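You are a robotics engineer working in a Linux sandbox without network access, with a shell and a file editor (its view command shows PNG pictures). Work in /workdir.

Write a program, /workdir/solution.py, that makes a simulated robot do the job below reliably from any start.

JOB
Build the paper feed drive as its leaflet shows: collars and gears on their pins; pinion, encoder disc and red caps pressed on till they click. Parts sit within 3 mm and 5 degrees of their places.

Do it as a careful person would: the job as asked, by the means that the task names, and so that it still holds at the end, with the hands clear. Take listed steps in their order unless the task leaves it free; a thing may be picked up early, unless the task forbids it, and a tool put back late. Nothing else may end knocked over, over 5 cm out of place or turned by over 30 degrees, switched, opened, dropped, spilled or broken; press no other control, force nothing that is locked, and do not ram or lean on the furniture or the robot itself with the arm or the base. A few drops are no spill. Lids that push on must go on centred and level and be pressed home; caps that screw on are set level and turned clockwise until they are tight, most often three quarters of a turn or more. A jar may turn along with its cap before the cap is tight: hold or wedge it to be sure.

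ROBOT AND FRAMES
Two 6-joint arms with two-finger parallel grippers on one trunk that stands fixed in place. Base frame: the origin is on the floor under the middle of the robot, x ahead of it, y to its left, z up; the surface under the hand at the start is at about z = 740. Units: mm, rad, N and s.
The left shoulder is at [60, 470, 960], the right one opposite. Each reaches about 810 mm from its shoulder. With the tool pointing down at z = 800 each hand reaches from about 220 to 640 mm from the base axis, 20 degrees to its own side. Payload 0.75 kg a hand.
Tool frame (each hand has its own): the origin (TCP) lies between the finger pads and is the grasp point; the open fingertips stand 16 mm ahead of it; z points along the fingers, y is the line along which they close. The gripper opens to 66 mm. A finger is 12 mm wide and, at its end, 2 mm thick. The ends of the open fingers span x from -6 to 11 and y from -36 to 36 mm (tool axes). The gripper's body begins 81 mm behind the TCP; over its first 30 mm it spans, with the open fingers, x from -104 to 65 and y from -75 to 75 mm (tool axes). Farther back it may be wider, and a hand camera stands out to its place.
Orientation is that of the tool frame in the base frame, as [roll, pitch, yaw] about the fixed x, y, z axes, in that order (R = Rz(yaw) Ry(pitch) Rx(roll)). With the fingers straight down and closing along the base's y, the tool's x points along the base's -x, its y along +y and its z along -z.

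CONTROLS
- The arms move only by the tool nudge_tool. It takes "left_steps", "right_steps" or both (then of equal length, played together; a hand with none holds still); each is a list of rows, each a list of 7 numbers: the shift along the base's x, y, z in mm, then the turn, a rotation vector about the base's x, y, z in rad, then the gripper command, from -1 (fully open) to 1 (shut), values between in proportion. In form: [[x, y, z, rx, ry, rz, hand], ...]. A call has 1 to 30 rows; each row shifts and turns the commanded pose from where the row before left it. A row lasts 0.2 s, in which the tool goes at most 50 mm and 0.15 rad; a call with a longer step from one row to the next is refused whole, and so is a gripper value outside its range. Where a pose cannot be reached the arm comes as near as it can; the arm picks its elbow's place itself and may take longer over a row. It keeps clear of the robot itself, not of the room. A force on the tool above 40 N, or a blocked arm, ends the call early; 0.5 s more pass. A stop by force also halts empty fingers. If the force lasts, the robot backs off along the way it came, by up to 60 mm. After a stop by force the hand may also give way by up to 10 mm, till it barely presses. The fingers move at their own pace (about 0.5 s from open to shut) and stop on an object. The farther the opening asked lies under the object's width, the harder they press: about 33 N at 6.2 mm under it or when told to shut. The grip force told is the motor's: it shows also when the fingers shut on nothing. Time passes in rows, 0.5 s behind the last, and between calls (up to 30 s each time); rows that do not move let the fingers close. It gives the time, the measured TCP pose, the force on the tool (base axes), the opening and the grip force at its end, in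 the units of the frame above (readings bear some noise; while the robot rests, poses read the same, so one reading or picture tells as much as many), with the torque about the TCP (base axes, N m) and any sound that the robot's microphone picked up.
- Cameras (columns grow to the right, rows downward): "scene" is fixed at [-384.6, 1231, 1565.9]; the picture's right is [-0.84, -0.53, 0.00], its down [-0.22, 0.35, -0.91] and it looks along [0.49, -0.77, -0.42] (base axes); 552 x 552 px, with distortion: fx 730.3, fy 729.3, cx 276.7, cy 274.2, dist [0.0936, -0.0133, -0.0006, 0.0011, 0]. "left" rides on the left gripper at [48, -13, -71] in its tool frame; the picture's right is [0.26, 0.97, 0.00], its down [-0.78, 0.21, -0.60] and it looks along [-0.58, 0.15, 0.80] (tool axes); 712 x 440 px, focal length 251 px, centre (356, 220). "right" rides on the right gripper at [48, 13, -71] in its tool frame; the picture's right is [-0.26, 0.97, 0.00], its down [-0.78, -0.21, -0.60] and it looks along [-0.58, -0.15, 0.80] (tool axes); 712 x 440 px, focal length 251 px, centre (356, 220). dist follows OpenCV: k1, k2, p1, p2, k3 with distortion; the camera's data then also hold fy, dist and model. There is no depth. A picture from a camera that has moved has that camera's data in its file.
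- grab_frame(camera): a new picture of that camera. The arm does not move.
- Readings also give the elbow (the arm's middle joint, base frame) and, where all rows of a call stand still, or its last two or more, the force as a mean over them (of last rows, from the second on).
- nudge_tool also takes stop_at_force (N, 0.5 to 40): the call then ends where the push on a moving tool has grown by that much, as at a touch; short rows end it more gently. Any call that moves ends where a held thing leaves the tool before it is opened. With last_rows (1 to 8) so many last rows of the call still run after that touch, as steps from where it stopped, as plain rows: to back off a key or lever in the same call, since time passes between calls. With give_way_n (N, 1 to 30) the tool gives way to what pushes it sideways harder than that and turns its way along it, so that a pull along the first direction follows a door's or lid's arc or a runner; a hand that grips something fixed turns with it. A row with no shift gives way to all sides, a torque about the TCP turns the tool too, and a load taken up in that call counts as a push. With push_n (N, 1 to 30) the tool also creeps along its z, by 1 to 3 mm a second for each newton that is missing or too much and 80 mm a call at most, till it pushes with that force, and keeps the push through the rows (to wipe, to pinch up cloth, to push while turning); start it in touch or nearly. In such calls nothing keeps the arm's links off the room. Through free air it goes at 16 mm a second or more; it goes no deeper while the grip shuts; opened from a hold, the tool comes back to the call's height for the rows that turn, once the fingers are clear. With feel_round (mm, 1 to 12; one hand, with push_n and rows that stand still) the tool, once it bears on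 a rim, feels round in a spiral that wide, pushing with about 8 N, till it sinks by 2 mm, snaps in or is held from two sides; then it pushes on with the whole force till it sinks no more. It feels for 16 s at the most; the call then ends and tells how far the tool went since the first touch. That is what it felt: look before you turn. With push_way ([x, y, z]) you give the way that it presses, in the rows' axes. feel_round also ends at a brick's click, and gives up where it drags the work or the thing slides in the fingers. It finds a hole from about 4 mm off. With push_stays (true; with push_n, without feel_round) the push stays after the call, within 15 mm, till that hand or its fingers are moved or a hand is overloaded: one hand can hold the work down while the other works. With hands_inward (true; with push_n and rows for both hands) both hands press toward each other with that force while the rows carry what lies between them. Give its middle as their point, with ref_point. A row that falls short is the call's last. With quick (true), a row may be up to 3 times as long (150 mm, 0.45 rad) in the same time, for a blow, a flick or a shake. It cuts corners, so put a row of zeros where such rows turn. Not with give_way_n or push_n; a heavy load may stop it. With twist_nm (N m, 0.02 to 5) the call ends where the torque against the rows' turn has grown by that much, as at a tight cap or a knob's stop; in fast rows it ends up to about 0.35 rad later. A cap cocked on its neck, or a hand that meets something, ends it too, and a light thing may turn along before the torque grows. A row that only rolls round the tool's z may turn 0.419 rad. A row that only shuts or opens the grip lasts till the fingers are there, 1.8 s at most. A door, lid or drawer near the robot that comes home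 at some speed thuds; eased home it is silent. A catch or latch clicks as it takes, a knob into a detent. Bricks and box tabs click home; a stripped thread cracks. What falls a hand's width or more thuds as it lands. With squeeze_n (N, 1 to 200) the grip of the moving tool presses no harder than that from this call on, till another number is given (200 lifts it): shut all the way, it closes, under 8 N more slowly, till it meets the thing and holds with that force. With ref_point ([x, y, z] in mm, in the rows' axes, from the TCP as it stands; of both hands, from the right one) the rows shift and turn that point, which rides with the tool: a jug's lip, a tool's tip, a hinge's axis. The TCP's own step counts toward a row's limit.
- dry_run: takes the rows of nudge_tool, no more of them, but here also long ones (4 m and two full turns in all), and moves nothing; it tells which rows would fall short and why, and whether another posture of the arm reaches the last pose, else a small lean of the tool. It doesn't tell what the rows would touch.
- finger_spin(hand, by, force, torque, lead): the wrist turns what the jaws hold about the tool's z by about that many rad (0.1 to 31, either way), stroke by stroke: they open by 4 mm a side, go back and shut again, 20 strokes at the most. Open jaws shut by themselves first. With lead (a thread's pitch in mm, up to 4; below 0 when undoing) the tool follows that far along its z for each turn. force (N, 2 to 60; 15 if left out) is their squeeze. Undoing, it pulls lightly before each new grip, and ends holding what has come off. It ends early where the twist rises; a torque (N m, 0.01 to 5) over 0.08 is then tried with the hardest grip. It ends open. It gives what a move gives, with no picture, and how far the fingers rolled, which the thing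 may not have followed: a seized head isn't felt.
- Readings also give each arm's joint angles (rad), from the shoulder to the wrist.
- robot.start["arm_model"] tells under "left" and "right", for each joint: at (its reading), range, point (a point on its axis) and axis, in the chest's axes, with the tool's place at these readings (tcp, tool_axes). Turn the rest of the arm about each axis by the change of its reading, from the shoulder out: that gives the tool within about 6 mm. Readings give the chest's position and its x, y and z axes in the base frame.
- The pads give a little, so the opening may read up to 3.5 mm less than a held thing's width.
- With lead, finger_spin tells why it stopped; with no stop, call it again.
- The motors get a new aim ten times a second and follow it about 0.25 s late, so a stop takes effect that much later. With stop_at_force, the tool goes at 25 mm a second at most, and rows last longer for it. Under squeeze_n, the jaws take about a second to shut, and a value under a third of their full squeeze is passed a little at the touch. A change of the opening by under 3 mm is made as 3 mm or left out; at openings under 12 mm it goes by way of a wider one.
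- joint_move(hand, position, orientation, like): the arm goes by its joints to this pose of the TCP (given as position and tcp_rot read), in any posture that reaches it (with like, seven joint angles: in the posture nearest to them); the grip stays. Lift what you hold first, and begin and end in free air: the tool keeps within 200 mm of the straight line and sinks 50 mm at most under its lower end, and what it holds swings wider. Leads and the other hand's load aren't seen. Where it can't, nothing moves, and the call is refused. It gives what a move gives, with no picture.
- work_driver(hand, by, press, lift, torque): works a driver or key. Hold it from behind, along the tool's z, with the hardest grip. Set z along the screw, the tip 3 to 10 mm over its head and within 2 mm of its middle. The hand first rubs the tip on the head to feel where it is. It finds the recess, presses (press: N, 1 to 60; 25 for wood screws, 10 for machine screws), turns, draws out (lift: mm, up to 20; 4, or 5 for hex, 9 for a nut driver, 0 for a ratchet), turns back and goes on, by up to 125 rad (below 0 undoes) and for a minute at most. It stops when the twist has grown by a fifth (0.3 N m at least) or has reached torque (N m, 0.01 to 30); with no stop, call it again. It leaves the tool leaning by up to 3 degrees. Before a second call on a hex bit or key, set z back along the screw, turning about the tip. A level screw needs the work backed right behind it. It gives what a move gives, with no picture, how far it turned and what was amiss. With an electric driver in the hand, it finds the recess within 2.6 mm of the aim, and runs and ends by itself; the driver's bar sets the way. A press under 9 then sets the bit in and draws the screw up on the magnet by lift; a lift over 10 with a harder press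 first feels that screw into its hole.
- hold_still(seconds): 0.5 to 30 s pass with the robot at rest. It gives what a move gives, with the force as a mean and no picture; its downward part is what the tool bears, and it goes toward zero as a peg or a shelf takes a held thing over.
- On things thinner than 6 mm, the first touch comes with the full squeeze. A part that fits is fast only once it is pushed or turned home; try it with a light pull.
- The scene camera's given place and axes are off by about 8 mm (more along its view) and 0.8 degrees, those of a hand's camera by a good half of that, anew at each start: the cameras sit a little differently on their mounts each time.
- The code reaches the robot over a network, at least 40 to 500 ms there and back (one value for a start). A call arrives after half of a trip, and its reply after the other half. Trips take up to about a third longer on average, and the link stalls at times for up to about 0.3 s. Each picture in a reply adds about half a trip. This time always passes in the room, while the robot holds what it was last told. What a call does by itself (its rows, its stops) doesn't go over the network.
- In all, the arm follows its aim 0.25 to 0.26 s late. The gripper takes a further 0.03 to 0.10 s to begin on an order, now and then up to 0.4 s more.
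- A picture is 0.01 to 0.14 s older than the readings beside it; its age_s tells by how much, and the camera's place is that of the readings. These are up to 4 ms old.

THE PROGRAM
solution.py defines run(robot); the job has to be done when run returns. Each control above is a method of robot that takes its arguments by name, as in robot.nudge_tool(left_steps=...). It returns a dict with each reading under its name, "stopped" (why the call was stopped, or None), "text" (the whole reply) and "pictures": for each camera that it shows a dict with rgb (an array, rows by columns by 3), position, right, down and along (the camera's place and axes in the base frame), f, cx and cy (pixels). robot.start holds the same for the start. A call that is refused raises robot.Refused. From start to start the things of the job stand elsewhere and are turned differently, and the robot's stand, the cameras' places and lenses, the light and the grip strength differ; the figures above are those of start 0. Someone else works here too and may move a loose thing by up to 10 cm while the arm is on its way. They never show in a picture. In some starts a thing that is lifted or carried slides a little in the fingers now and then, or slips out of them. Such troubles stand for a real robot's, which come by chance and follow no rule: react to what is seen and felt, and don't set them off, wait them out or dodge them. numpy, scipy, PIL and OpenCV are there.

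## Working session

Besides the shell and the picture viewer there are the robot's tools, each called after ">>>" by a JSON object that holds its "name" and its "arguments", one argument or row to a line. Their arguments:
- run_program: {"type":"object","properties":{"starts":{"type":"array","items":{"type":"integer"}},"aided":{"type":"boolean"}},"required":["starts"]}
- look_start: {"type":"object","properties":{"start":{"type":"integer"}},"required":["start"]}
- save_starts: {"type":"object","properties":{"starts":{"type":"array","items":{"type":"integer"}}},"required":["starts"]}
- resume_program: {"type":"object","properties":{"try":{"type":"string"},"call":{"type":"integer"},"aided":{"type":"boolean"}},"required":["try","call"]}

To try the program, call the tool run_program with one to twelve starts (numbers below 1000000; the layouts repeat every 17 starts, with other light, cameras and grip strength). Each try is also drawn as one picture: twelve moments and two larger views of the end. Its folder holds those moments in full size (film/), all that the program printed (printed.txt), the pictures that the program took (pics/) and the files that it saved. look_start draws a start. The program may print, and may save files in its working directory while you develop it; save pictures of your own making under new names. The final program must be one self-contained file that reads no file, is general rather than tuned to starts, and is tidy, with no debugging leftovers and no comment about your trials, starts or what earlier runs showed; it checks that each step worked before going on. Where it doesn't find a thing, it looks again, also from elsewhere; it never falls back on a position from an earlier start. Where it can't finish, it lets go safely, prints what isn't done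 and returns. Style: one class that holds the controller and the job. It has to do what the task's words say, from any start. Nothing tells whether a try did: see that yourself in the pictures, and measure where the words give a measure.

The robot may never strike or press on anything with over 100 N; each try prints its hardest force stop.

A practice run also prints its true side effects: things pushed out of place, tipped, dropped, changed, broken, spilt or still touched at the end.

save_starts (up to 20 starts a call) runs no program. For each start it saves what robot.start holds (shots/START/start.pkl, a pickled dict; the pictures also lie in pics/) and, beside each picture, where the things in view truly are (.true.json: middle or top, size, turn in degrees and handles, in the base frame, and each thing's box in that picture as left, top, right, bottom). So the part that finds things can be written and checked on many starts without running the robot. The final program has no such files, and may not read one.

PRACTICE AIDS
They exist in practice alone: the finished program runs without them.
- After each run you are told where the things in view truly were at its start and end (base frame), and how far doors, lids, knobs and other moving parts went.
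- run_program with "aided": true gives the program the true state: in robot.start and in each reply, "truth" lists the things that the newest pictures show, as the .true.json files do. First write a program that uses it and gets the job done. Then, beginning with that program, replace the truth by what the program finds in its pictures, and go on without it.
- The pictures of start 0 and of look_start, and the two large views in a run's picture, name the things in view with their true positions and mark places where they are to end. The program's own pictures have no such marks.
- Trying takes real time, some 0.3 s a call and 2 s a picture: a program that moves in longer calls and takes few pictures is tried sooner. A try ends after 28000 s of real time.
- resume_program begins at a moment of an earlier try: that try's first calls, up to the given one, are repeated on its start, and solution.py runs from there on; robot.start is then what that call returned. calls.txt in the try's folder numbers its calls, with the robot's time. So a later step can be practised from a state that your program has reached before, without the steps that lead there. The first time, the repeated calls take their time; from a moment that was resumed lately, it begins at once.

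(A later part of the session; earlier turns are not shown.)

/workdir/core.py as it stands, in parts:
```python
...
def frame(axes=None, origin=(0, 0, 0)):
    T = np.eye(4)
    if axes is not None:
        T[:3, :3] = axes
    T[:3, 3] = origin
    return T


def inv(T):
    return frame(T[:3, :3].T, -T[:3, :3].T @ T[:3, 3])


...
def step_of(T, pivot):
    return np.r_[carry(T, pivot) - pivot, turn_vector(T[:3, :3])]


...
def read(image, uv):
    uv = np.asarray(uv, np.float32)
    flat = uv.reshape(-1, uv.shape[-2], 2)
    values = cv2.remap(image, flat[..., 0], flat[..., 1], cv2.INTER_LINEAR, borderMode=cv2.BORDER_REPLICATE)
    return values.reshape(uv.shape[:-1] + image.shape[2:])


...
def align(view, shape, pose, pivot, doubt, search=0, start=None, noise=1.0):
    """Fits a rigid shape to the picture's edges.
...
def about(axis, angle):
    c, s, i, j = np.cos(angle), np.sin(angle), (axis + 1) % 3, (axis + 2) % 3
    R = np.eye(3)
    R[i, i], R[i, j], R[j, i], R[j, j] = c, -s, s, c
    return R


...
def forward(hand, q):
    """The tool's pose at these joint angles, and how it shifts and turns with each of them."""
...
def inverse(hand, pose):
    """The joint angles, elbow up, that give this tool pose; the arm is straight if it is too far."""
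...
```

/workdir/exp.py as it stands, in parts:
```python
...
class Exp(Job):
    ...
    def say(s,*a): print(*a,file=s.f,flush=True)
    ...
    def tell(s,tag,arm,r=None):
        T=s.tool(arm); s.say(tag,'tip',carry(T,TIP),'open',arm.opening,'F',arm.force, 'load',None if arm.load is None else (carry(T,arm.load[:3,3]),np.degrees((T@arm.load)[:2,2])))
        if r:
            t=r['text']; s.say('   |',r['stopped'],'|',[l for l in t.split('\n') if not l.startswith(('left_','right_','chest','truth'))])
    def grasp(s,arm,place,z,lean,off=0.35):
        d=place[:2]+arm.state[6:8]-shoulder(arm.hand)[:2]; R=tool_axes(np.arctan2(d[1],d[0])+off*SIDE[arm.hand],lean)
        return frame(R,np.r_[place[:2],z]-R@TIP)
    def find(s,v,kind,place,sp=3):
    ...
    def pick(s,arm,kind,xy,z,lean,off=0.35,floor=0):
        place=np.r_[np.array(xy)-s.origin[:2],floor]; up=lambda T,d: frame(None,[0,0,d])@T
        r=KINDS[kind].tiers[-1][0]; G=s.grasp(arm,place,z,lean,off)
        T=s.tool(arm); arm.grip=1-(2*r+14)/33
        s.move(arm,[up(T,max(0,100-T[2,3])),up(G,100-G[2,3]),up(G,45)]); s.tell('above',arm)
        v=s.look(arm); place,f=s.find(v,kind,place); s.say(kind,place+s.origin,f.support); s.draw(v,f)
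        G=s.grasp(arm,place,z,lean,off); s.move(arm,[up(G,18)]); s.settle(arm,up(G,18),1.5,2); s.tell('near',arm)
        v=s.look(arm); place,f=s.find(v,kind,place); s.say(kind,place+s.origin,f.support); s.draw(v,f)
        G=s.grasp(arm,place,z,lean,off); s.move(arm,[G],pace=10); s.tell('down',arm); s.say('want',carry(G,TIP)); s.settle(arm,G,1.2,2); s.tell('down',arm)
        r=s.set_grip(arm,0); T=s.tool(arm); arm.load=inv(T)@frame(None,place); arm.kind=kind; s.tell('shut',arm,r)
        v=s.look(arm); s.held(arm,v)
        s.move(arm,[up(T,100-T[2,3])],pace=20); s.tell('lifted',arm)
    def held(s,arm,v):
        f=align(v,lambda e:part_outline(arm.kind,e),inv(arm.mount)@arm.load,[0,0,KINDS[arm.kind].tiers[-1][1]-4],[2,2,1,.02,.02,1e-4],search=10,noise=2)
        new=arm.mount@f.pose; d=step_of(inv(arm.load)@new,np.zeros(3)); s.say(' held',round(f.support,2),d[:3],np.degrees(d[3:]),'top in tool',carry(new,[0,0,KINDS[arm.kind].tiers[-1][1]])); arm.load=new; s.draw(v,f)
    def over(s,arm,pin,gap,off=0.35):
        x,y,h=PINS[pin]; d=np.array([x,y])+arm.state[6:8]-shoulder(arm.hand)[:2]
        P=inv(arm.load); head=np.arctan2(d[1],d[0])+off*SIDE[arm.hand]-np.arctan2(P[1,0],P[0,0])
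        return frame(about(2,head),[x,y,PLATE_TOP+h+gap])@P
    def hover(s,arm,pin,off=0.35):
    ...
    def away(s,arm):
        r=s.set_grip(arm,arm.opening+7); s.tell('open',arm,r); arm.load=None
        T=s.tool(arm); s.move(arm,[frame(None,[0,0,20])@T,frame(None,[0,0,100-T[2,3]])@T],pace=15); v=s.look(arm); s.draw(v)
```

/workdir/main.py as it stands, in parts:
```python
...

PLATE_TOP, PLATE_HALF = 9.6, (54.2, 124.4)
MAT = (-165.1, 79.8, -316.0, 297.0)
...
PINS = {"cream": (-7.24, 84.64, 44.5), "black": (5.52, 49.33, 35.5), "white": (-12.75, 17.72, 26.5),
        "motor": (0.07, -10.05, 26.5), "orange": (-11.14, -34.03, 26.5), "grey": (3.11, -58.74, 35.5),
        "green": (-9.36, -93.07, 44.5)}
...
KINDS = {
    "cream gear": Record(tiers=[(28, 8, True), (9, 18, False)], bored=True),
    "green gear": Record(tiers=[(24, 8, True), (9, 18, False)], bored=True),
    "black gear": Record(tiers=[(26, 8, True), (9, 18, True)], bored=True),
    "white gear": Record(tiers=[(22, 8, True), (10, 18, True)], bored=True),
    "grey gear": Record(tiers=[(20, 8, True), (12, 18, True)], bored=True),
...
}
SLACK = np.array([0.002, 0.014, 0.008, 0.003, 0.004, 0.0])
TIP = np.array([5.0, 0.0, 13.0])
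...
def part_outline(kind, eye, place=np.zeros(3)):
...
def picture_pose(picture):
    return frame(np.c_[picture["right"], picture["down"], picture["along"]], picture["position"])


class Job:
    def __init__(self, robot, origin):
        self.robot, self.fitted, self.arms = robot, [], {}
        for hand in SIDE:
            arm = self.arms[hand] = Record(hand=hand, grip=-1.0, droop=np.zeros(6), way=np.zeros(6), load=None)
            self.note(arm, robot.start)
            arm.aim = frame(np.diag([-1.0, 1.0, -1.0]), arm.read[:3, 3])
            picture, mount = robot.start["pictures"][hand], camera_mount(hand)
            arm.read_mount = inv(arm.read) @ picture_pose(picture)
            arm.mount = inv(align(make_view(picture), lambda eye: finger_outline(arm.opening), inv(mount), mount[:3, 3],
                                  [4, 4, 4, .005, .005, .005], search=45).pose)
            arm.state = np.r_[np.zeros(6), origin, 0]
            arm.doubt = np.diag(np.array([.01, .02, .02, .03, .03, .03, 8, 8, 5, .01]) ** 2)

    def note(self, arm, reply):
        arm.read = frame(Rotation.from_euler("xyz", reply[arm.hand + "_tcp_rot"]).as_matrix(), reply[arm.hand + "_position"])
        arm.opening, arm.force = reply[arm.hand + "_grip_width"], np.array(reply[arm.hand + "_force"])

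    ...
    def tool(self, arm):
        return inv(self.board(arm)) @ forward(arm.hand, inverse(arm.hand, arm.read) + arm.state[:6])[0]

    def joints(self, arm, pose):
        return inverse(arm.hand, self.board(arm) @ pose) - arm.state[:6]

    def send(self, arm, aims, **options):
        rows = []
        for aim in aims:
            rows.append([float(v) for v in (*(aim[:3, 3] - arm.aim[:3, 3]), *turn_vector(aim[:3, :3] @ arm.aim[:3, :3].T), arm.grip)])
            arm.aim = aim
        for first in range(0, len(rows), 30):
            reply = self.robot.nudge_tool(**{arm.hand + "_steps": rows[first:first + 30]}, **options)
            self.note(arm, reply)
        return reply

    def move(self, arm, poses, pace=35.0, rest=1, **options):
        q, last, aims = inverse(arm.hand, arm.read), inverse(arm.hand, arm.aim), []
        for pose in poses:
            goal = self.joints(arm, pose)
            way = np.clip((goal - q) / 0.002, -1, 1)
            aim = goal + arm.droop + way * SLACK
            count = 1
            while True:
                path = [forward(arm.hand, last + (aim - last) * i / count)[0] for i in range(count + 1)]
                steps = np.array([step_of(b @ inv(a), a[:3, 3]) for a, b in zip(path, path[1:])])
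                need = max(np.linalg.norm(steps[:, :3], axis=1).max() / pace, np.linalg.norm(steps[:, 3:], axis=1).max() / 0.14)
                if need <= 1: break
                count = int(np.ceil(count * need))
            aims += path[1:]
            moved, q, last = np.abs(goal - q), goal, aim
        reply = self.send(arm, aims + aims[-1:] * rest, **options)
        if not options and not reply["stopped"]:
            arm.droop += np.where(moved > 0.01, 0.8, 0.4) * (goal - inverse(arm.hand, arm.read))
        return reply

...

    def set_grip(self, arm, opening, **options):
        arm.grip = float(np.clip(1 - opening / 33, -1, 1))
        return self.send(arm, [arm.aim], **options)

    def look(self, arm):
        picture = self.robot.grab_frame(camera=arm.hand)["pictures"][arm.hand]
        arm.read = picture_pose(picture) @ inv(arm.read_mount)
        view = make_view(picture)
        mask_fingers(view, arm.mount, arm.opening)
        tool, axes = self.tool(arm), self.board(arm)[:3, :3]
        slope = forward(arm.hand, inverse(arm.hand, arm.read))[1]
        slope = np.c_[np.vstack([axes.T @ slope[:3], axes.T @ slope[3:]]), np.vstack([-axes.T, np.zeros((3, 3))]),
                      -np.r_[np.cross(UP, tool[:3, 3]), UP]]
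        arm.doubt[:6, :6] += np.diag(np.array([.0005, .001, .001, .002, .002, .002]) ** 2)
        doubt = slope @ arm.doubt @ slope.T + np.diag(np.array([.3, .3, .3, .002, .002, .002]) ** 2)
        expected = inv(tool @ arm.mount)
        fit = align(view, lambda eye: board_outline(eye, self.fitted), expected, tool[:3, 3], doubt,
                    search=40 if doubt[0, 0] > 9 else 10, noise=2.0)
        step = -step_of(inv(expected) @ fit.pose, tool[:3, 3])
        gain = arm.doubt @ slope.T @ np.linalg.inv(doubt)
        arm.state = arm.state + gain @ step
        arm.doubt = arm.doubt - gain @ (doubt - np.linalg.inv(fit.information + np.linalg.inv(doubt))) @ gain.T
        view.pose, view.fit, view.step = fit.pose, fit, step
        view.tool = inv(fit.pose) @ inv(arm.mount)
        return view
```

View /workdir/tmp/a.png

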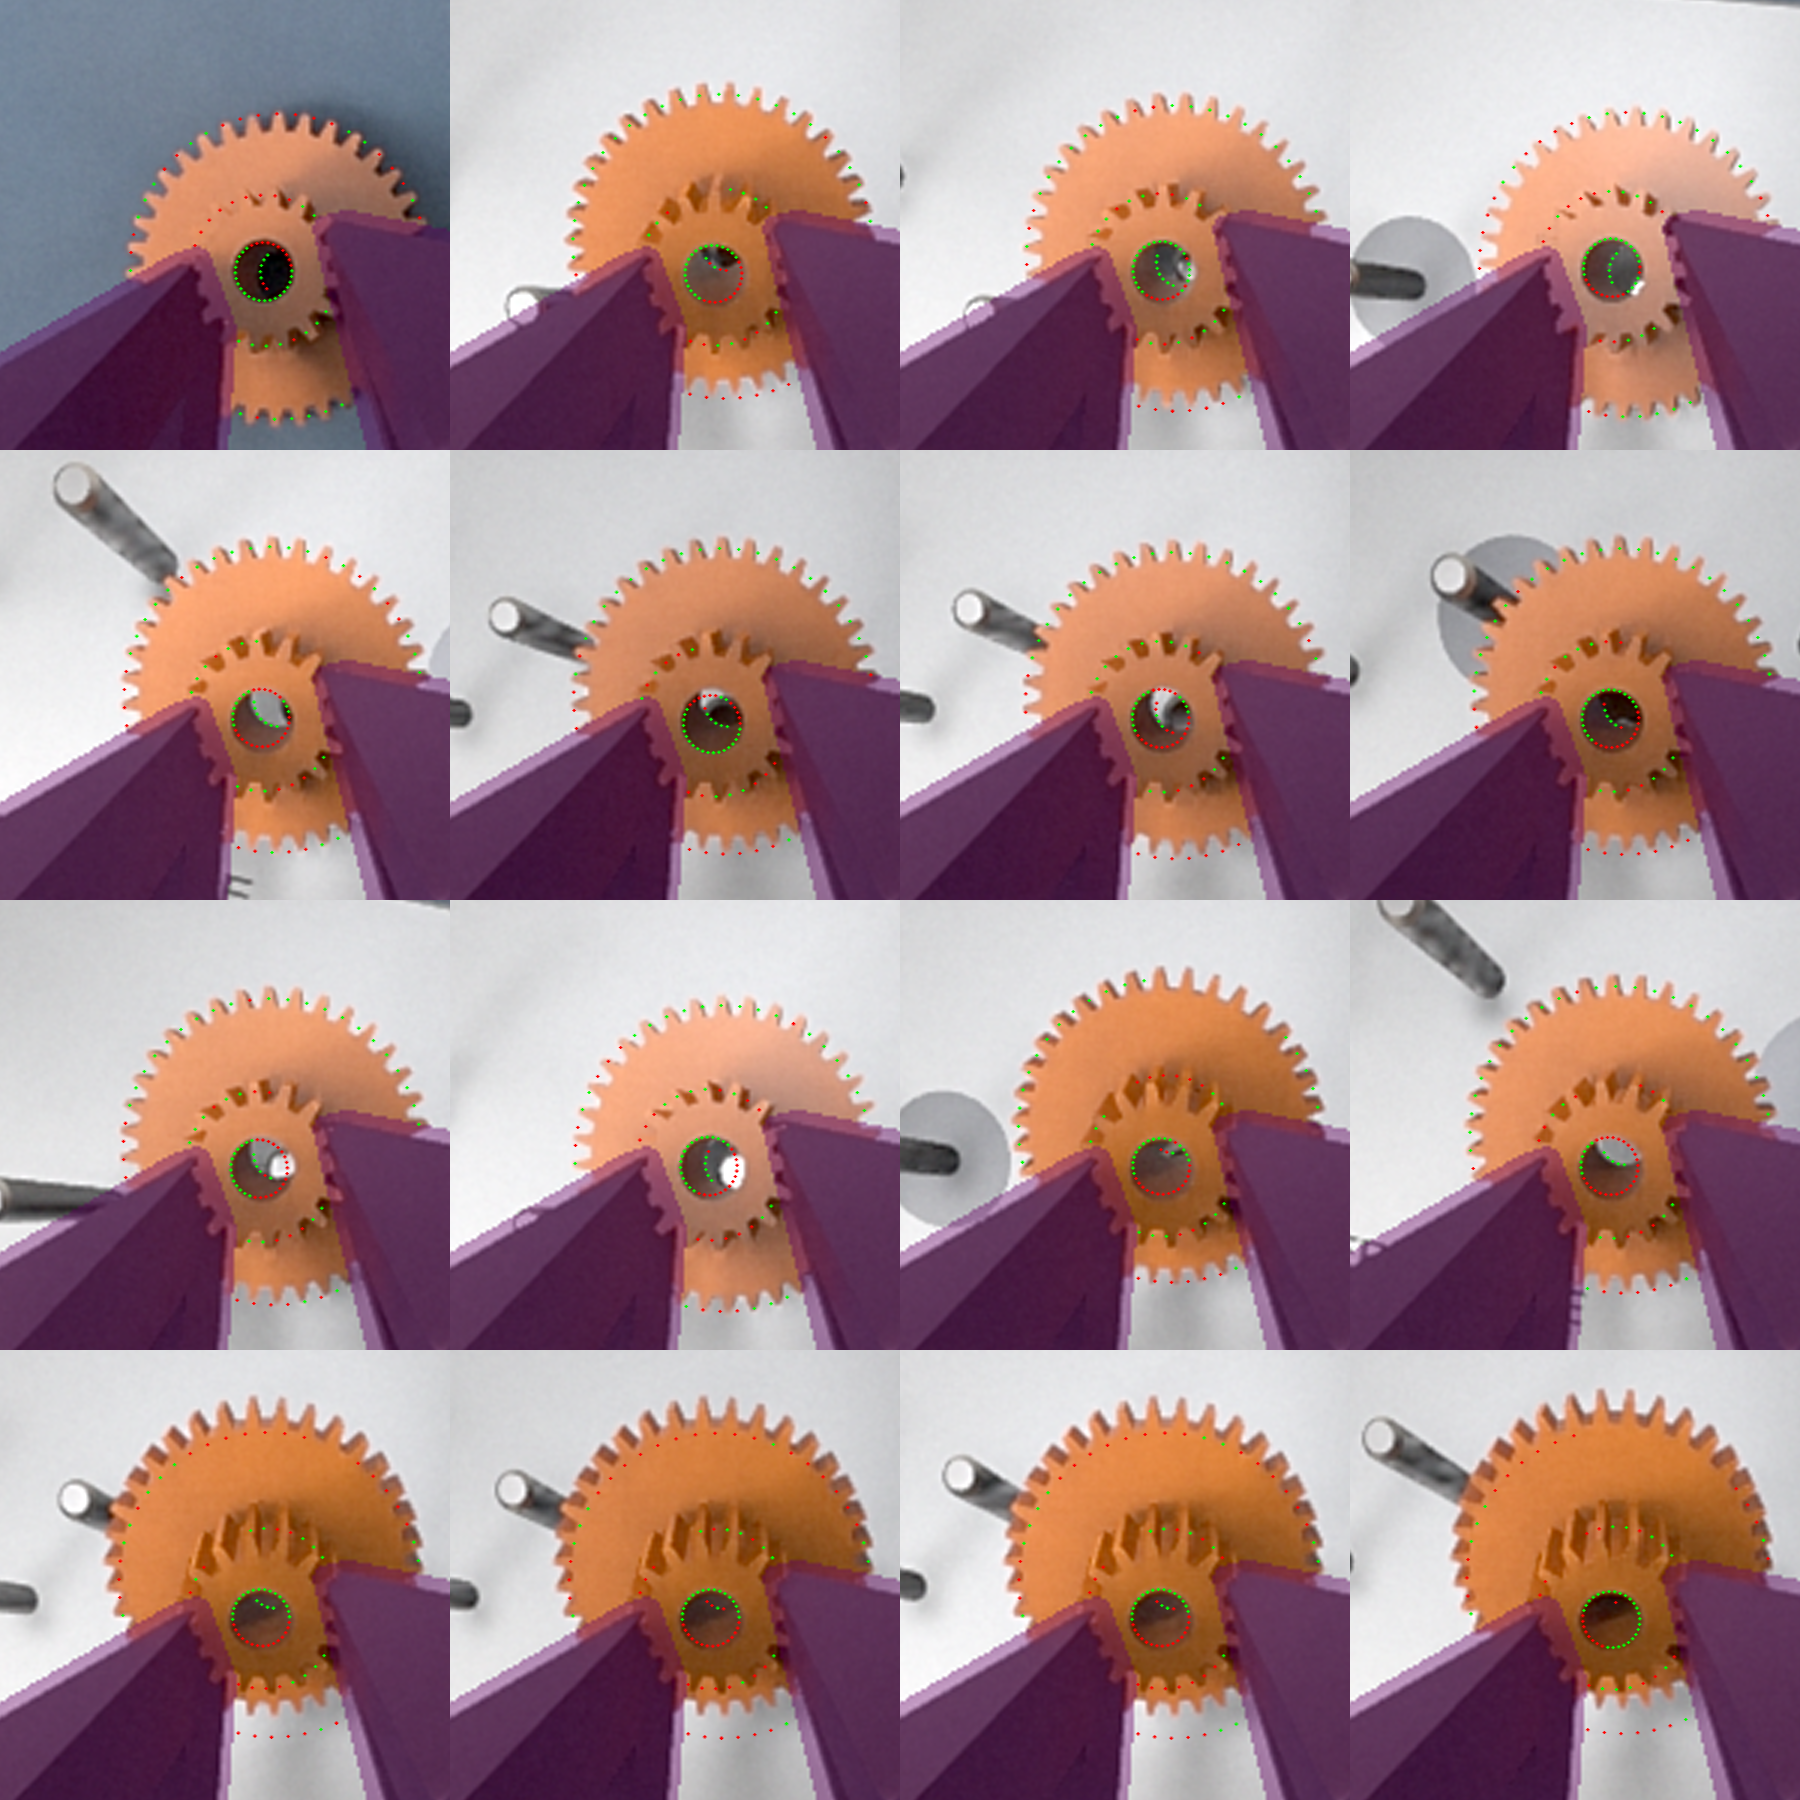

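```bash
cd /workdir && python3 - <<'EOF'
s=open('main.py').read()
a=s.index('    def move(self'); b=s.index('    def set_grip')
s=s[:a]+'''    def rows_between(self, arm, start, end, pace):
        count = 1
        while True:
            path = [forward(arm.hand, start + (end - start) * i / count)[0] for i in range(count + 1)]
            steps = np.array([step_of(b @ inv(a), a[:3, 3]) for a, b in zip(path, path[1:])])
            need = max(np.linalg.norm(steps[:, :3], axis=1).max() / pace, np.linalg.norm(steps[:, 3:], axis=1).max() / 0.14)
            if need <= 1:
                return path[1:]
            count = int(np.ceil(count * need))

    def move(self, arm, poses, pace=35.0, free=True, **options):
        q, last, aims = inverse(arm.hand, arm.read), inverse(arm.hand, arm.aim), []
        start = q
        for pose in poses:
            goal = self.joints(arm, pose)
            way = np.clip((goal - q) / CREEP, -1, 1)
            aim = goal + arm.droop + way * arm.slack
            lead_in = q + arm.droop + way * arm.slack * np.minimum(1, 3 * CREEP / np.maximum(np.abs(goal - q), 1e-6)) ** 0 
            if pace < 20 and np.abs(lead_in - last).max() > 0.003:
                aims += self.rows_between(arm, last, lead_in, 35)
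                last = lead_in
            aims += self.rows_between(arm, last, aim, pace)
            q, last = goal, aim
        aims += aims[-1:] * 2 + [forward(arm.hand, goal + arm.droop)[0]]
        reply = self.send(arm, aims, **options)
        if free and not reply["stopped"]:
            error = goal - inverse(arm.hand, arm.read)
            arm.unsure += (0.03 * np.linalg.norm((goal - start)[:3])) ** 2 + 0.0003 ** 2
            slope = np.stack([0.3 + 0.7 * np.abs(way), way])
            doubt = np.stack([arm.unsure, (0.15 * SLACK) ** 2])
            gain = doubt * slope / ((doubt * slope ** 2).sum(axis=0) + JITTER ** 2)
            arm.droop += gain[0] * error
            arm.slack = np.clip(arm.slack + gain[1] * error, 0.5 * SLACK, 1.6 * SLACK)
            arm.unsure *= 1 - gain[0] * slope[0]
        return reply

    def settle(self, arm, pose, tolerance=1.0, tries=4):
        for _ in range(tries):
            miss = (self.tool(arm)[:3, 3] - pose[:3, 3]) * [1, 1, 0.5]
            if np.linalg.norm(miss) < tolerance: break
            self.move(arm, [pose])

'''+s[b:]
s=s.replace(" * np.minimum(1, 3 * CREEP / np.maximum(np.abs(goal - q), 1e-6)) ** 0 ","")
s=s.replace("SLACK = np.array([0.002, 0.014, 0.008, 0.003, 0.004, 0.0])","SLACK = np.array([1.7, 15.0, 7.0, 2.5, 3.5, 3.0]) / 1000\nCREEP = np.array([1.0, 1.5, 2.0, 2.5, 3.0, 3.0]) / 1000\nJITTER = np.array([1.2, 1.4, 2.7, 3.0, 3.3, 3.8]) / 1000")
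s=s.replace("droop=np.zeros(6), way=np.zeros(6),","droop=np.zeros(6), slack=SLACK.copy(), unsure=np.full(6, 1e-4),")
s=s.replace("        arm.read = picture_pose(picture) @ inv(arm.read_mount)\n","").replace("            arm.read_mount = inv(arm.read) @ picture_pose(picture)\n","")
s=s.replace('''            self.note(arm, reply)
        return reply''','''            self.note(arm, reply)
            if reply["stopped"]:
                arm.aim = arm.read
                break
        return reply''')
open('main.py','w').write(s)
s=open('exp.py').read()
s=s.replace("return frame(R,np.r_[place[:2],z]-R@TIP)","return frame(R,np.r_[place[:2],z]-R@(TIP-[2*min(1,lean/0.4),0,0]))")
s=s.replace("arm.load=inv(T)@frame(None,place)","arm.load=inv(T)@frame(about(2,np.arctan2(T[0,1],-T[1,1])),place)")
s=s.replace("[2,2,1,.02,.02,1e-4],search=10","[2,2,.5,.003,.003,1e-4],search=10")
s=s.replace("s.move(arm,[G],pace=10)","s.move(arm,[G],pace=10,free=False)")
open('exp.py','w').write(s)
EOF
cat > solution.py <<'EOF'
import sys; sys.path.insert(0,'/workdir')
from exp import *
def run(robot):
    s=Exp(robot,[525,-20,746]); L,R=s.arms['left'],s.arms['right']
    s.move(L,[s.grasp(L,np.array([-130,380,0]),200,0.4)])
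    s.move(R,[s.grasp(R,np.array([-60,-100,0]),130,0.5)]); s.look(R)
    def trials(A,pins):
        def off(pin,tag):
            T=s.tool(A)@A.load; d=T[:3,3]-[*PINS[pin][:2],PLATE_TOP+PINS[pin][2]]; s.say('  ',tag,d,np.degrees(T[:2,2])); return d
        def see():
            v=Job.look(s,A); h=KINDS[A.kind].tiers[-1][1]-5
            f=align(v,lambda e:part_outline(A.kind,e),inv(A.mount)@A.load,[0,0,h],[1.5,.6,1,.02,.12,1e-4],search=10,noise=1.5)
            d=step_of(inv(A.load)@A.mount@f.pose,np.array([0,0,h])); s.say('        look',v.step[:3],'held',round(f.support,2),d[:3],np.degrees(d[3:5]))
        for pin in pins:
            s.say(pin); T=s.over(A,pin,10); U=s.tool(A)
            s.move(A,[frame(None,[0,0,85-U[2,3]])@U,frame(None,[0,0,85-T[2,3]])@T,T]); off(pin,'hover'); see()
            for k in range(4):
                s.move(A,[s.over(A,pin,2.5)],pace=8); d=off(pin,'low  ')
                if np.linalg.norm(d[:2])<1: break
            s.move(A,[s.over(A,pin,-5)],pace=4,free=False); off(pin,'down '); see(); d=off(pin,'seen ')
    s.pick(R,'orange gear',(401,-157),11,0.5)
    trials(R,['orange','motor','grey','white','green','orange','black','motor','grey','white','green','orange'])
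    s.away(R); s.move(R,[s.grasp(R,np.array([-130,-380,0]),200,0.4)])
    s.move(L,[s.grasp(L,np.array([-60,100,0]),130,0.5)]); s.look(L)
    s.pick(L,'tall collar',(441,178),6,0.55)
    trials(L,['cream','black','white','motor','cream','black','white','motor','white','black','cream'])
    s.away(L)
EOF
```

```text
(no output)
```

>>> {"name": "run_program", "arguments": {
  "starts": [0]
}}

```text
start 0: the program ran to its end; ended at 293 s after 188 calls; force stops 0; side effects: none; picture: runs/012_start0/film.png
truly, at the start (base frame, mm): white gear middle [391.0, -246.0, 755.0], turned 90.0 degrees; black gear middle [466.0, -196.0, 755.0], turned 8.0 degrees; short collar middle [476.0, 147.0, 750.0], turned 32.0 degrees; cream gear middle [550.0, 160.0, 755.0], turned -90.0 degrees; tall collar middle [565.0, 290.0, 749.0], turned -122.0 degrees; orange gear middle [401.0, -157.0, 755.0], turned -95.0 degrees; grey gear middle [562.0, 235.0, 755.0], turned -90.0 degrees; short collar middle [407.0, 251.0, 750.0], turned -25.0 degrees; green gear middle [534.0, -292.0, 755.0], turned -18.0 degrees; tall collar middle [441.0, 178.0, 755.0], turned -19.0 degrees; motor pinion middle [511.0, 240.0, 755.0], turned 9.0 degrees; encoder disc middle [432.0, 100.0, 753.0], turned -83.0 degrees; retaining cap middle [542.0, -221.0, 752.0], turned 164.0 degrees; retaining cap middle [423.0, 216.0, 752.0], turned -16.0 degrees; retaining cap middle [467.0, 227.0, 752.0], turned -155.0 degrees; retaining cap middle [406.0, 164.0, 752.0], turned 38.0 degrees
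truly, at the end (base frame, mm): white gear middle [391.0, -246.0, 755.0], turned 90.0 degrees; black gear middle [466.0, -196.0, 755.0], turned 8.0 degrees; short collar middle [476.0, 147.0, 750.0], turned 32.0 degrees; cream gear middle [550.0, 160.0, 755.0], turned -90.0 degrees; tall collar middle [565.0, 290.0, 749.0], turned -122.0 degrees; orange gear middle [513.0, -54.0, 765.0], turned -88.0 degrees; grey gear middle [562.0, 235.0, 755.0], turned -90.0 degrees; short collar middle [407.0, 251.0, 750.0], turned -25.0 degrees; green gear middle [534.0, -292.0, 755.0], turned -18.0 degrees; tall collar middle [517.0, 64.0, 765.0], turned -22.0 degrees; motor pinion middle [511.0, 240.0, 755.0], turned 10.0 degrees; encoder disc middle [432.0, 100.0, 753.0], turned -83.0 degrees; retaining cap middle [542.0, -221.0, 752.0], turned 164.0 degrees; retaining cap middle [423.0, 216.0, 752.0], turned -16.0 degrees; retaining cap middle [467.0, 227.0, 752.0], turned -155.0 degrees; retaining cap middle [406.0, 164.0, 752.0], turned 39.0 degrees
```

```bash
cd /workdir && cat runs/012_start0/out.txt
```

```text
 look 380 0.77 [ 1.48 -0.55 -5.91] [-0.99 -0.63 -1.41]
above tip [-123.75 -136.63   58.48] open 30.0 F [ 2.9  3.8 -4. ] load None
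 look 36 0.74 [ 2.62 -0.07 -0.39] [-0.18 -0.25 -0.17]
orange gear [ 400.67 -155.99  745.97] 0.7042470331964868
 drew 1
near tip [-122.23 -135.94   30.36] open 30.0 F [-0.8 -2.7 -0.9] load None
 look 27 0.53 [ 0.24 -0.04 -0.04] [-0.02 -0.03 -0.02]
orange gear [ 400.72 -156.06  745.92] 0.5664470299600848
 drew 2
down tip [-124.51 -135.76   10.43] open 30.0 F [-0.6 -1.2 -2.7] load None
want [-122.66 -135.4    11.96]
down tip [-122.4  -135.72   12.11] open 30.0 F [ 0.5 -0.8 -0.2] load None
shut tip [-122.21 -134.92   12.81] open 14.3 F [2.  1.5 0.1] load (array([-124.28, -136.06,   -0.08]), array([-0., -0.]))
   | None | ['time: 26.4', "right joints allow a turn about the tool's z of: [4.887, -1.222]"]
 look 19 0.41 [ 0.25 -0.14 -0.1 ] [-0.04 -0.03 -0.06]
 held 0.69 [0.06 0.2  0.02] [ 0. -0.  0.] top in tool [5.45 0.07 7.4 ]
 drew 3
lifted tip [-119.88 -135.83   94.05] open 14.3 F [ 0.1  0.  -1.5] load (array([-121.85, -136.76,   81.16]), array([-0.6 ,  0.07]))
orange
   hover [-0.51 -4.15  2.89] [0.28 0.78]
        look [-0.82  1.58  0.51] held 0.6 [ 0.27  0.02 -0.22] [-0.03  1.26]
   low   [-0.09  1.55  0.85] [0.06 0.06]
   low   [1.29 1.61 1.43] [-0.26 -0.29]
   low   [0.65 0.99 1.41] [-0.15 -0.25]
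   low   [0.82 0.63 4.65] [-0.35 -0.06]
   down  [-0.55 -0.19 -5.32] [-0.11 -0.02]
        look [-0.06 -0.04  0.3 ] held 0.49 [ 0.32  0.14 -0.08] [-0.25  0.12]
   seen  [-0.61 -0.23 -5.09] [-0.04 -0.  ]
motor
   hover [-0.97 -0.56  7.8 ] [0.13 0.37]
        look [0.28 0.19 0.01] held 0.6 [ 0.37  0.2  -0.05] [ 0.02 -0.56]
   low   [1.2  0.63 3.44] [-0.14 -0.33]
   low   [-0.35 -0.86  1.82] [0.06 0.2 ]
   down  [2.54 1.44 1.89] [-0.54 -0.41]
        look [-0.    0.04 -0.23] held 0.63 [ 0.29  0.16 -0.05] [-0.09  0.44]
   seen  [2.51 1.46 1.69] [-0.52 -0.42]
grey
   hover [0.31 0.18 8.15] [0.22 0.12]
        look [ 0.26 -0.18 -0.19] held 0.59 [ 0.46  0.19 -0.18] [-0.   -0.78]
   low   [0.96 0.83 5.54] [-0.29 -0.37]
   low   [0.31 0.08 3.83] [-0.12  0.02]
   down  [ 0.55  0.36 -0.49] [-0.29 -0.16]
        look [ 0.02  0.28 -0.05] held 0.52 [ 0.11  0.03 -0.06] [-0.1   4.82]
   seen  [ 0.56  0.59 -0.52] [-0.28 -0.19]
white
   hover [-0.63 -1.27  9.13] [-0.03  0.26]
        look [-0.12  0.16  0.3 ] held 0.56 [0.04 0.04 0.07] [-0.32  5.08]
   low   [0.59 0.03 2.21] [-0.21 -0.09]
   down  [ 0.04  0.34 -2.62] [-0.13 -0.22]
        look [-0.01  0.01 -0.02] held 0.51 [ 0.1   0.07 -0.07] [-0.19  4.87]
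   seen  [ 0.01  0.35 -2.65] [-0.1  -0.23]
green
   hover [ 3.94  2.86 17.45] [-0.48 -0.61]
        look [ 0.24 -0.09 -0.26] held 0.53 [0.12 0.12 0.35] [-0.2   3.57]
   low   [-4.91 -1.18  1.03] [0.   0.19]
   low   [-2.29  0.3   0.83] [0.23 0.17]
   low   [ 0.28 -1.53  1.61] [0.18 0.04]
   low   [ 0.38 -1.43  1.45] [-0.02  0.08]
   down  [-0.88 -0.11 -8.86] [0.29 0.13]
        look [ 0.37 -0.16  0.27] held 0.58 [0.36 0.27 0.17] [0.31 0.03]
   seen  [-0.58 -0.21 -8.6 ] [0.25 0.14]
orange
   hover [-3.68 -3.3   1.28] [0.65 0.69]
        look [-0.02 -0.26  0.03] held 0.56 [0.08 0.16 0.4 ] [-0.02  2.1 ]
   low   [1.33 0.19 1.89] [ 0.15 -0.12]
   low   [1.04 1.41 6.33] [-0.21 -0.28]
   low   [-0.88  0.24  2.79] [0.18 0.11]
   down  [ 1.17  0.65 -0.22] [-0.42 -0.26]
        look [-0.12  0.18  0.14] held 0.57 [0.13 0.23 0.3 ] [0.05 2.49]
   seen  [ 1.1   0.78 -0.11] [-0.43 -0.25]
black
   hover [-2.6  -0.47  7.16] [0.12 0.31]
        look [-0.06  0.02 -0.14] held 0.58 [0.06 0.29 0.13] [-0.07  2.32]
   low   [ 7.   -2.19  3.14] [-0.23 -0.41]
   low   [ 1.   -1.27  1.32] [0.16 0.31]
   low   [ 1.41 -0.28  2.8 ] [-0.01  0.05]
   low   [ 1.21 -0.33  4.16] [-0.13 -0.01]
   down  [ 0.77 -0.19 -4.11] [0.14 0.13]
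        look [-0.23  0.48 -0.09] held 0.54 [ 0.05 -0.02 -0.02] [-0.22  6.7 ]
   seen  [ 0.55  0.25 -4.2 ] [0.21 0.02]
motor
   hover [-1.87 -1.12  9.11] [0.18 0.15]
        look [ 0.09 -0.08  0.02] held 0.58 [-0.07  0.14  0.03] [0.11 1.22]
   low   [1.3  1.39 4.53] [-0.27 -0.32]
   low   [-0.23 -0.58  2.37] [0.11 0.07]
   down  [ 0.15 -0.06 -5.06] [0.06 0.1 ]
        look [-0.02 -0.1  -0.08] held 0.52 [ 0.27  0.18 -0.12] [0.06 3.71]
   seen  [ 0.14 -0.14 -5.14] [0.06 0.12]
grey
   hover [-0.07 -0.25 10.68] [ 0.08 -0.04]
        look [0.18 0.26 0.09] held 0.54 [ 0.3   0.18 -0.25] [0.19 3.76]
   low   [1.22 0.41 2.51] [-0.35  0.03]
   low   [0.76 1.08 5.68] [-0.24 -0.25]
   low   [-0.86 -0.22  2.84] [ 0.11 -0.06]
   down  [ 0.74  1.   -0.25] [-0.26 -0.32]
        look [ 0.09 -0.13 -0.41] held 0.62 [-0.07 -0.16 -0.03] [-0.48  8.69]
   seen  [ 0.75  0.88 -0.6 ] [-0.22 -0.32]
white
   hover [ 0.31  1.45 14.18] [-0.1   0.13]
        look [0.15 0.25 0.32] held 0.55 [0.2  0.17 0.01] [0.15 4.72]
   low   [ 1.44 -1.91  1.17] [-0.35 -0.01]
   low   [ 1.66 -1.47  1.4 ] [ 0.02 -0.21]
   low   [1.76 0.32 2.95] [-0.15 -0.29]
   low   [ 0.71 -0.92  1.42] [-0.06 -0.08]
   down  [ 1.57  1.01 -0.65] [-0.24 -0.35]
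        look [-0.32 -0.1  -0.04] held 0.59 [-0.14 -0.14 -0.21] [-0.36 10.49]
   seen  [ 1.35  0.91 -0.72] [-0.23 -0.29]
green
   hover [ 0.83  1.24 15.12] [-0.56 -0.64]
        look [-0.16  0.1  -0.19] held 0.56 [ 0.12  0.25 -0.12] [0.12 5.82]
   low   [-0.15 -0.24  0.55] [0.45 0.29]
   down  [ 0.19  0.49 -5.87] [0.03 0.04]
        look [ 0.35 -0.39 -0.02] held 0.59 [ 0.12  0.23 -0.1 ] [0.06 5.87]
   seen  [ 0.42  0.2  -5.88] [0.04 0.05]
orange
   hover [-4.7  -1.45  1.23] [0.71 0.59]
        look [ 0.03 -0.08  0.46] held 0.51 [0.11 0.33 0.04] [0.17 3.18]
   low   [ 4.94 -1.23  5.03] [-0.15 -0.34]
   low   [-0.51 -1.18  2.87] [0.   0.23]
   low   [-0.75  0.1   3.8 ] [0.22 0.05]
   down  [ 1.    0.36 -3.85] [-0.15 -0.12]
        look [-0.23  0.08 -0.04] held 0.62 [ 0.1  -0.01 -0.18] [-0.25  6.94]
   seen  [ 0.83  0.39 -3.91] [-0.14 -0.08]
open tip [ -7.87 -31.83  45.57] open 21.0 F [ 8.3  8.7 -1.2] load (array([ -9.9 , -32.69,  32.69]), array([-0.26, -0.35]))
   | None | ['time: 152.9', "right joints allow a turn about the tool's z of: [5.585, -0.524]"]
 look 381 0.69 [ 0.1   0.02 -0.16] [ 0.02  0.06 -0.02]
 drew 4
 look 394 0.69 [ 1.6   3.76 -6.36] [ 1.09  0.26 -0.82]
above tip [-85.1  195.29  55.38] open 28.0 F [ 3.1 -3.  -2.2] load None
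 look 145 0.64 [ 3.17  0.63 -1.18] [ 0.35 -0.35  0.52]
tall collar [441.17 178.29 746.02] 0.9303677305826971
 drew 5
near tip [-83.33 197.14  24.86] open 28.0 F [ 0.2 -2.  -2.4] load None
 look 41 0.4 [ 0.15 -0.25 -0.23] [-0.08 -0.03 -0.01]
tall collar [441.   178.31 746.07] 0.8880953728966149
 drew 6
down tip [-85.65 196.74   4.86] open 28.0 F [ 0.   0.5 -2.8] load None
want [-82.38 197.79   7.05]
down tip [-82.1  197.95   7.69] open 28.0 F [ 2.6 -2.6 -2.2] load None
shut tip [-82.69 197.9    7.51] open 12.3 F [ 1. -1.  0.] load (array([-84.  , 198.31,   0.07]), array([-0.,  0.]))
   | None | ['time: 178.2', "left joints allow a turn about the tool's z of: [1.571, -4.538]"]
 look 30 0.19 [-0.17 -0.32 -0.12] [-0.09  0.04 -0.07]
 held 0.91 [-0.55  0.27  0.04] [-0. -0. -0.] top in tool [ 8.85 -0.23  2.94]
 drew 7
lifted tip [-77.65 198.77  93.99] open 12.3 F [ 3.9 -5.3 -1.1] load (array([-79.26, 199.69,  86.57]), array([-1.19, -0.69]))
cream
   hover [4.87 8.52 4.98] [-0.4  -0.82]
        look [ 1.22  0.2  -0.  ] held 0.86 [ 0.15 -0.08  0.03] [-0.24 -2.12]
   low   [-6.65 -6.21  0.62] [ 0.04 -0.17]
   low   [ 1.65 -1.92  3.61] [-0.5   0.38]
   low   [-0.64  0.22  1.73] [ 0.04 -0.17]
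   down  [-0.36 -0.18 -7.09] [ 0.19 -0.08]
        look [0.19 0.03 0.13] held 0.97 [0.06 0.01 0.03] [ 0.03 -0.97]
   seen  [-0.21 -0.16 -6.97] [ 0.18 -0.11]
black
   hover [-0.77  0.67  6.44] [ 0.06 -0.26]
        look [ 0.04 -0.23  0.2 ] held 0.93 [-0.14  0.05  0.05] [0.03 1.52]
   low   [-0.21 -0.64  1.92] [ 0.07 -0.14]
   down  [ 0.35 -0.56 -3.06] [0.03 0.08]
        look [ 0.04  0.07 -0.02] held 0.81 [ 0.22 -0.01 -0.  ] [-0.02 -2.56]
   seen  [ 0.34 -0.47 -3.09] [0.08 0.03]
white
   hover [ 1.65 -0.86 11.92] [-0.17  0.12]
        look [-0.19  0.17  0.89] held 0.8 [ 0.17 -0.08  0.04] [-0.14 -2.01]
   low   [-0.02 -0.58  3.44] [0.21 0.16]
   down  [ 0.27  0.1  -3.54] [0.15 0.07]
        look [-0.11  0.4   0.63] held 0.95 [-0.06 -0.02  0.01] [-0.13  0.55]
   seen  [ 0.25  0.44 -3.04] [ 0.14 -0.06]
motor
   hover [ 0.01 -0.1  12.79] [-0.18 -0.09]
        look [ 0.1  -0.77  0.77] held 0.9 [ 0.15 -0.03  0.04] [-0.16 -2.14]
   low   [2.59 0.93 3.74] [-0.16  0.29]
   low   [2.38 0.26 4.13] [-0.18  0.09]
   low   [ 0.86 -0.63  1.83] [-0.12  0.23]
   low   [ 0.47 -0.8   2.33] [-0.12  0.23]
   down  [ 0.03  0.24 -6.77] [-0.09  0.04]
        look [-0.15  0.47 -0.58] held 0.98 [ 0.24 -0.05  0.08] [-0.31 -2.9 ]
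   seen  [-0.14  0.65 -7.33] [-0.01 -0.02]
cream
   hover [-1.48  2.23  2.48] [ 0.73 -0.38]
        look [-0.09  0.54 -0.4 ] held 0.89 [ 0.23 -0.07 -0.  ] [-0.07 -2.81]
   low   [-4.77 -4.16  3.89] [0.28 0.11]
   low   [-0.9  -1.58  5.05] [-0.14  0.15]
   low   [-0.41 -1.11  4.45] [-0.11  0.24]
   low   [0.58 0.   4.58] [-0.35 -0.09]
   down  [-1.01  0.99 -4.72] [-0.11 -0.03]
        look [ 0.3  -0.33  0.38] held 0.97 [0.17 0.01 0.06] [ 0.   -1.98]
   seen  [-0.78  0.7  -4.36] [-0.13  0.05]
black
   hover [-0.12  0.97  6.79] [-0.05 -0.14]
        look [ 0.22 -0.21  0.19] held 0.84 [ 0.24 -0.05 -0.01] [-0.03 -2.99]
   low   [ 1.05 -0.91  5.7 ] [-0.29  0.  ]
   low   [-0.21  0.8   1.76] [ 0.11 -0.07]
   down  [-0.14 -0.11 -5.91] [ 0.06 -0.16]
        look [-0.25  0.18 -0.56] held 0.97 [0.07 0.06 0.02] [ 0.06 -0.86]
   seen  [-0.39  0.1  -6.44] [ 0.15 -0.22]
white
   hover [-0.32 -2.59  9.26] [ 0.13 -0.18]
        look [ 0.92 -0.57  1.26] held 0.89 [ 0.18 -0.07  0.03] [-0.24 -2.52]
   low   [1.13 2.32 3.59] [-0.14 -0.17]
   low   [1.93 0.44 4.01] [-0.16  0.05]
   low   [0.5  0.27 1.99] [-0.05  0.16]
   down  [ 1.47 -0.92  2.46] [-0.45  0.55]
        look [-0.89  0.67 -0.51] held 0.8 [ 0.25 -0.04  0.01] [-0.06 -2.62]
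   seen  [ 0.79 -0.31  1.86] [-0.32  0.35]
motor
   hover [-0.95  1.39  7.27] [ 0.06 -0.52]
        look [-0.32 -0.09 -0.03] held 0.95 [ 0.01 -0.04  0.06] [-0.2   0.13]
   low   [ 2.93 -0.16  9.28] [-0.32  0.59]
   low   [ 2.02 -0.74  3.28] [-0.26  0.3 ]
   low   [ 0.04 -0.14  6.25] [-0.03  0.4 ]
   down  [ 2.5  -2.98  3.24] [-0.66  0.8 ]
        look [ 0.11  0.06 -0.01] held 0.87 [ 0.21 -0.02  0.06] [-0.03 -2.3 ]
   seen  [ 2.58 -2.93  3.24] [-0.68  0.8 ]
white
   hover [ 0.15  2.33 10.45] [-0.01  0.07]
        look [ 0.45 -0.22  0.98] held 0.87 [ 0.16 -0.06  0.02] [-0.12 -2.2 ]
   low   [-1.45 -5.24  3.98] [-0.07  0.18]
   low   [-0.   -2.43  3.68] [-0.14  0.31]
   low   [-0.38 -0.12  3.15] [ 0.15 -0.15]
   down  [-0.05  0.87 -3.82] [0.01 0.12]
        look [-0.28  0.15 -0.93] held 0.98 [ 0.21 -0.03  0.06] [-0.21 -2.21]
   seen  [-0.36  1.09 -4.67] [0.1  0.06]
black
   hover [ 0.35  0.35 13.28] [-0.05 -0.03]
        look [ 0.33 -0.07  0.04] held 0.73 [ 0.2  -0.14 -0.02] [-0.33 -2.11]
   low   [-0.79  0.49  2.07] [-0.07  0.04]
   down  [ 1.58 -0.8   1.83] [-0.53  0.58]
        look [-0.24 -0.04 -0.29] held 0.84 [ 0.02 -0.1   0.13] [-0.18  1.1 ]
   seen  [ 1.34 -0.79  1.54] [-0.44  0.59]
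cream
   hover [-2.06  2.44  6.32] [ 0.53 -0.1 ]
        look [ 0.22 -0.29  0.18] held 0.95 [-0.02 -0.06  0.03] [-0.02  1.  ]
   low   [ 0.01 -3.8   3.46] [-0.34  0.17]
   low   [-0.37 -2.88  5.35] [-0.4   0.66]
   low   [-0.23 -0.02  4.43] [-0.18  0.11]
   down  [ 0.2  -0.13 -4.87] [-0.03  0.05]
        look [-0.13  0.22 -0.23] held 0.92 [-0.06 -0.04  0.02] [0.03 1.69]
   seen  [ 0.07  0.08 -5.1 ] [0.02 0.  ]
open tip [-5.02 83.79 56.93] open 19.3 F [ 5.9 -6.9 -1.9] load (array([-6.7 , 84.73, 49.52]), array([-0.15,  0.06]))
   | None | ['time: 290.7', "left joints allow a turn about the tool's z of: [0.698, -5.411]"]
 look 493 0.68 [0.25 0.01 0.23] [-0.01 -0.03 -0.04]
 drew 8
```

```bash
cd /workdir
python3 - <<'EOF'
s=open('main.py').read()
a=s.index('    def rows_between'); b=s.index('        if free and not reply')
s=s[:a]+'''    def timed(self, arm, corners, pace):
        """Poses along a path through joint space, one for each row, slow at both ends."""
        fine = np.vstack([np.linspace(a, b, 2 + int(np.abs(b - a).max() / 0.1)) for a, b in zip(corners, corners[1:])])
        poses = [forward(arm.hand, q)[0] for q in fine]
        steps = np.array([step_of(b @ inv(a), a[:3, 3]) for a, b in zip(poses, poses[1:])])
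        length = np.r_[0, np.cumsum(np.maximum(np.linalg.norm(steps[:, :3], axis=1),
                                               290 * np.linalg.norm(steps[:, 3:], axis=1)) + 1e-6)]
        strides = []
        while sum(strides) < length[-1]:
            count = len(strides) + 1
            strides = [min(pace, 15.0 * (i + 1), 3.5 * (count - i) ** 1.5) for i in range(count)]
        marks = np.cumsum(strides) * length[-1] / sum(strides)
        return [forward(arm.hand, [np.interp(mark, length, column) for column in fine.T])[0] for mark in marks]

    def move(self, arm, poses, pace=38.0, free=True, **options):
        start = q = inverse(arm.hand, arm.read)
        corners, aims = [], []
        for pose in poses:
            goal = self.joints(arm, pose)
            way = np.clip((goal - q) / CREEP, -1, 1)
            lead = arm.droop + way * arm.slack
            corners += [q + lead, goal + lead]
            q = goal
        first = inverse(arm.hand, arm.aim)
        if np.abs(corners[0] - first).max() < 0.06:
            aims.append(forward(arm.hand, corners[0])[0])
        else:
            corners[0] = first
        aims += self.timed(arm, corners, pace)
        reply = self.send(arm, aims + [aims[-1], forward(arm.hand, goal + arm.droop)[0]], **options)
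'''+s[b:]
s=s.replace("PLATE_TOP, PLATE_HALF = 9.6","PLATE_TOP, PLATE_HALF = 9.7")
open('main.py','w').write(s)
s=open('exp.py').read()
s=s.replace("PLATE_TOP+h+gap","PLATE_TOP+h+1.5+gap")
s=s.replace("s.settle(arm,G,1.2,2); s.tell('down',arm)","(s.settle(arm,G,1.2,2) if 'gear' not in kind else 0); s.tell('down',arm)")
s+='''
    def off(s,A,pin,tag):
        T=s.tool(A)@A.load; d=T[:3,3]-[*PINS[pin][:2],PLATE_TOP+PINS[pin][2]+1.5]; s.say('  ',tag,d,np.degrees(T[:2,2]),A.force); return d
    def see(s,A):
        v=Job.look(s,A); h=KINDS[A.kind].tiers[-1][1]-5
        f=align(v,lambda e:part_outline(A.kind,e),inv(A.mount)@A.load,[0,0,h],[1.5,.6,1,.02,.12,1e-4],search=10,noise=1.5)
        d=step_of(inv(A.load)@A.mount@f.pose,np.array([0,0,h])); s.say('        look',v.step[:3],'held',round(f.support,2),d[:3],np.degrees(d[3:5]))
    def thread(s,A,pin,depth=6):
        s.say(pin); T=s.over(A,pin,10); U=s.tool(A)
        s.move(A,[frame(None,[0,0,85-U[2,3]])@U,frame(None,[0,0,85-T[2,3]])@T,T]); s.off(A,pin,'hover'); s.see(A)
        for n in range(5):
            for k in range(4):
                s.move(A,[s.over(A,pin,2.5)],pace=8); d=s.off(A,pin,'low  ')
                if np.linalg.norm(d[:2])<1: break
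            s.move(A,[s.over(A,pin,-depth)],pace=4,free=False); s.see(A); d=s.off(A,pin,'down ')
            if d[2]<-1.5: return True
    def press(s,A,pin,forces,K=np.array([70,70,70,24,24,24.])):
        for F in forces:
            d=s.off(A,pin,'pre  ') if A.load is not None else 0
            T=s.over(A,pin,d[2]) if A.load is not None else s.spot
            q=s.joints(A,T); J=forward(A.hand,q)[1]; tau=-F*J[2]/1000
            aim=q+A.droop+tau/K+np.clip(tau/0.2,-1,1)*A.slack
            r=s.send(A,s.timed(A,[inverse(A.hand,A.aim),aim],10)+[forward(A.hand,aim)[0]]*2); s.tell(f'F={F}',A,r); s.say('   dq',(inverse(A.hand,A.read)-q)*1000,(aim-inverse(A.hand,A.read)-A.droop)*1000,'tau',tau)
            if 'click' in r['text']: break
        s.see(A); s.off(A,pin,'end  ')
        q=inverse(A.hand,A.read); s.send(A,s.timed(A,[inverse(A.hand,A.aim),q+A.droop],20)); s.see(A); s.off(A,pin,'relax')
'''
open('exp.py','w').write(s)
EOF
cat > solution.py <<'EOF'
import sys; sys.path.insert(0,'/workdir')
from exp import *
def run(robot):
    s=Exp(robot,[525,-20,746]); L,R=s.arms['left'],s.arms['right']
    s.move(L,[s.grasp(L,np.array([-130,380,0]),200,0.4)])
    s.move(R,[s.grasp(R,np.array([-60,-100,0]),130,0.5)]); s.look(R)
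    s.pick(R,'orange gear',(401,-157),7.5,0.5)
    for pin in ['motor','grey','white','green','orange']: s.thread(R,pin)
    s.move(R,[s.over(R,'orange',-12)],pace=4,free=False); s.see(R); s.off(R,'orange','deep')
    s.away(R); s.fitted.append(('orange gear',np.r_[PINS['orange'][:2],PLATE_TOP])); s.move(R,[s.grasp(R,np.array([-130,-380,0]),200,0.4)])
    s.move(L,[s.grasp(L,np.array([-60,100,0]),130,0.5)]); s.look(L)
    s.pick(L,'motor pinion',(511,240),7,0.55); s.thread(L,'motor'); s.press(L,'motor',[2,2,5,5,10,15,20,25,30]); s.away(L)
    s.pick(L,'retaining cap',(423,216),3,0.55); s.thread(L,'orange',4); s.press(L,'orange',[2,5,10,15,20,25,30]); s.away(L)
    s.pick(L,'encoder disc',(432,100),4,0.55); s.thread(L,'motor',4); s.press(L,'motor',[2,5,10,15,20,25,30]); s.away(L)
EOF
```

```text
(no output)
```

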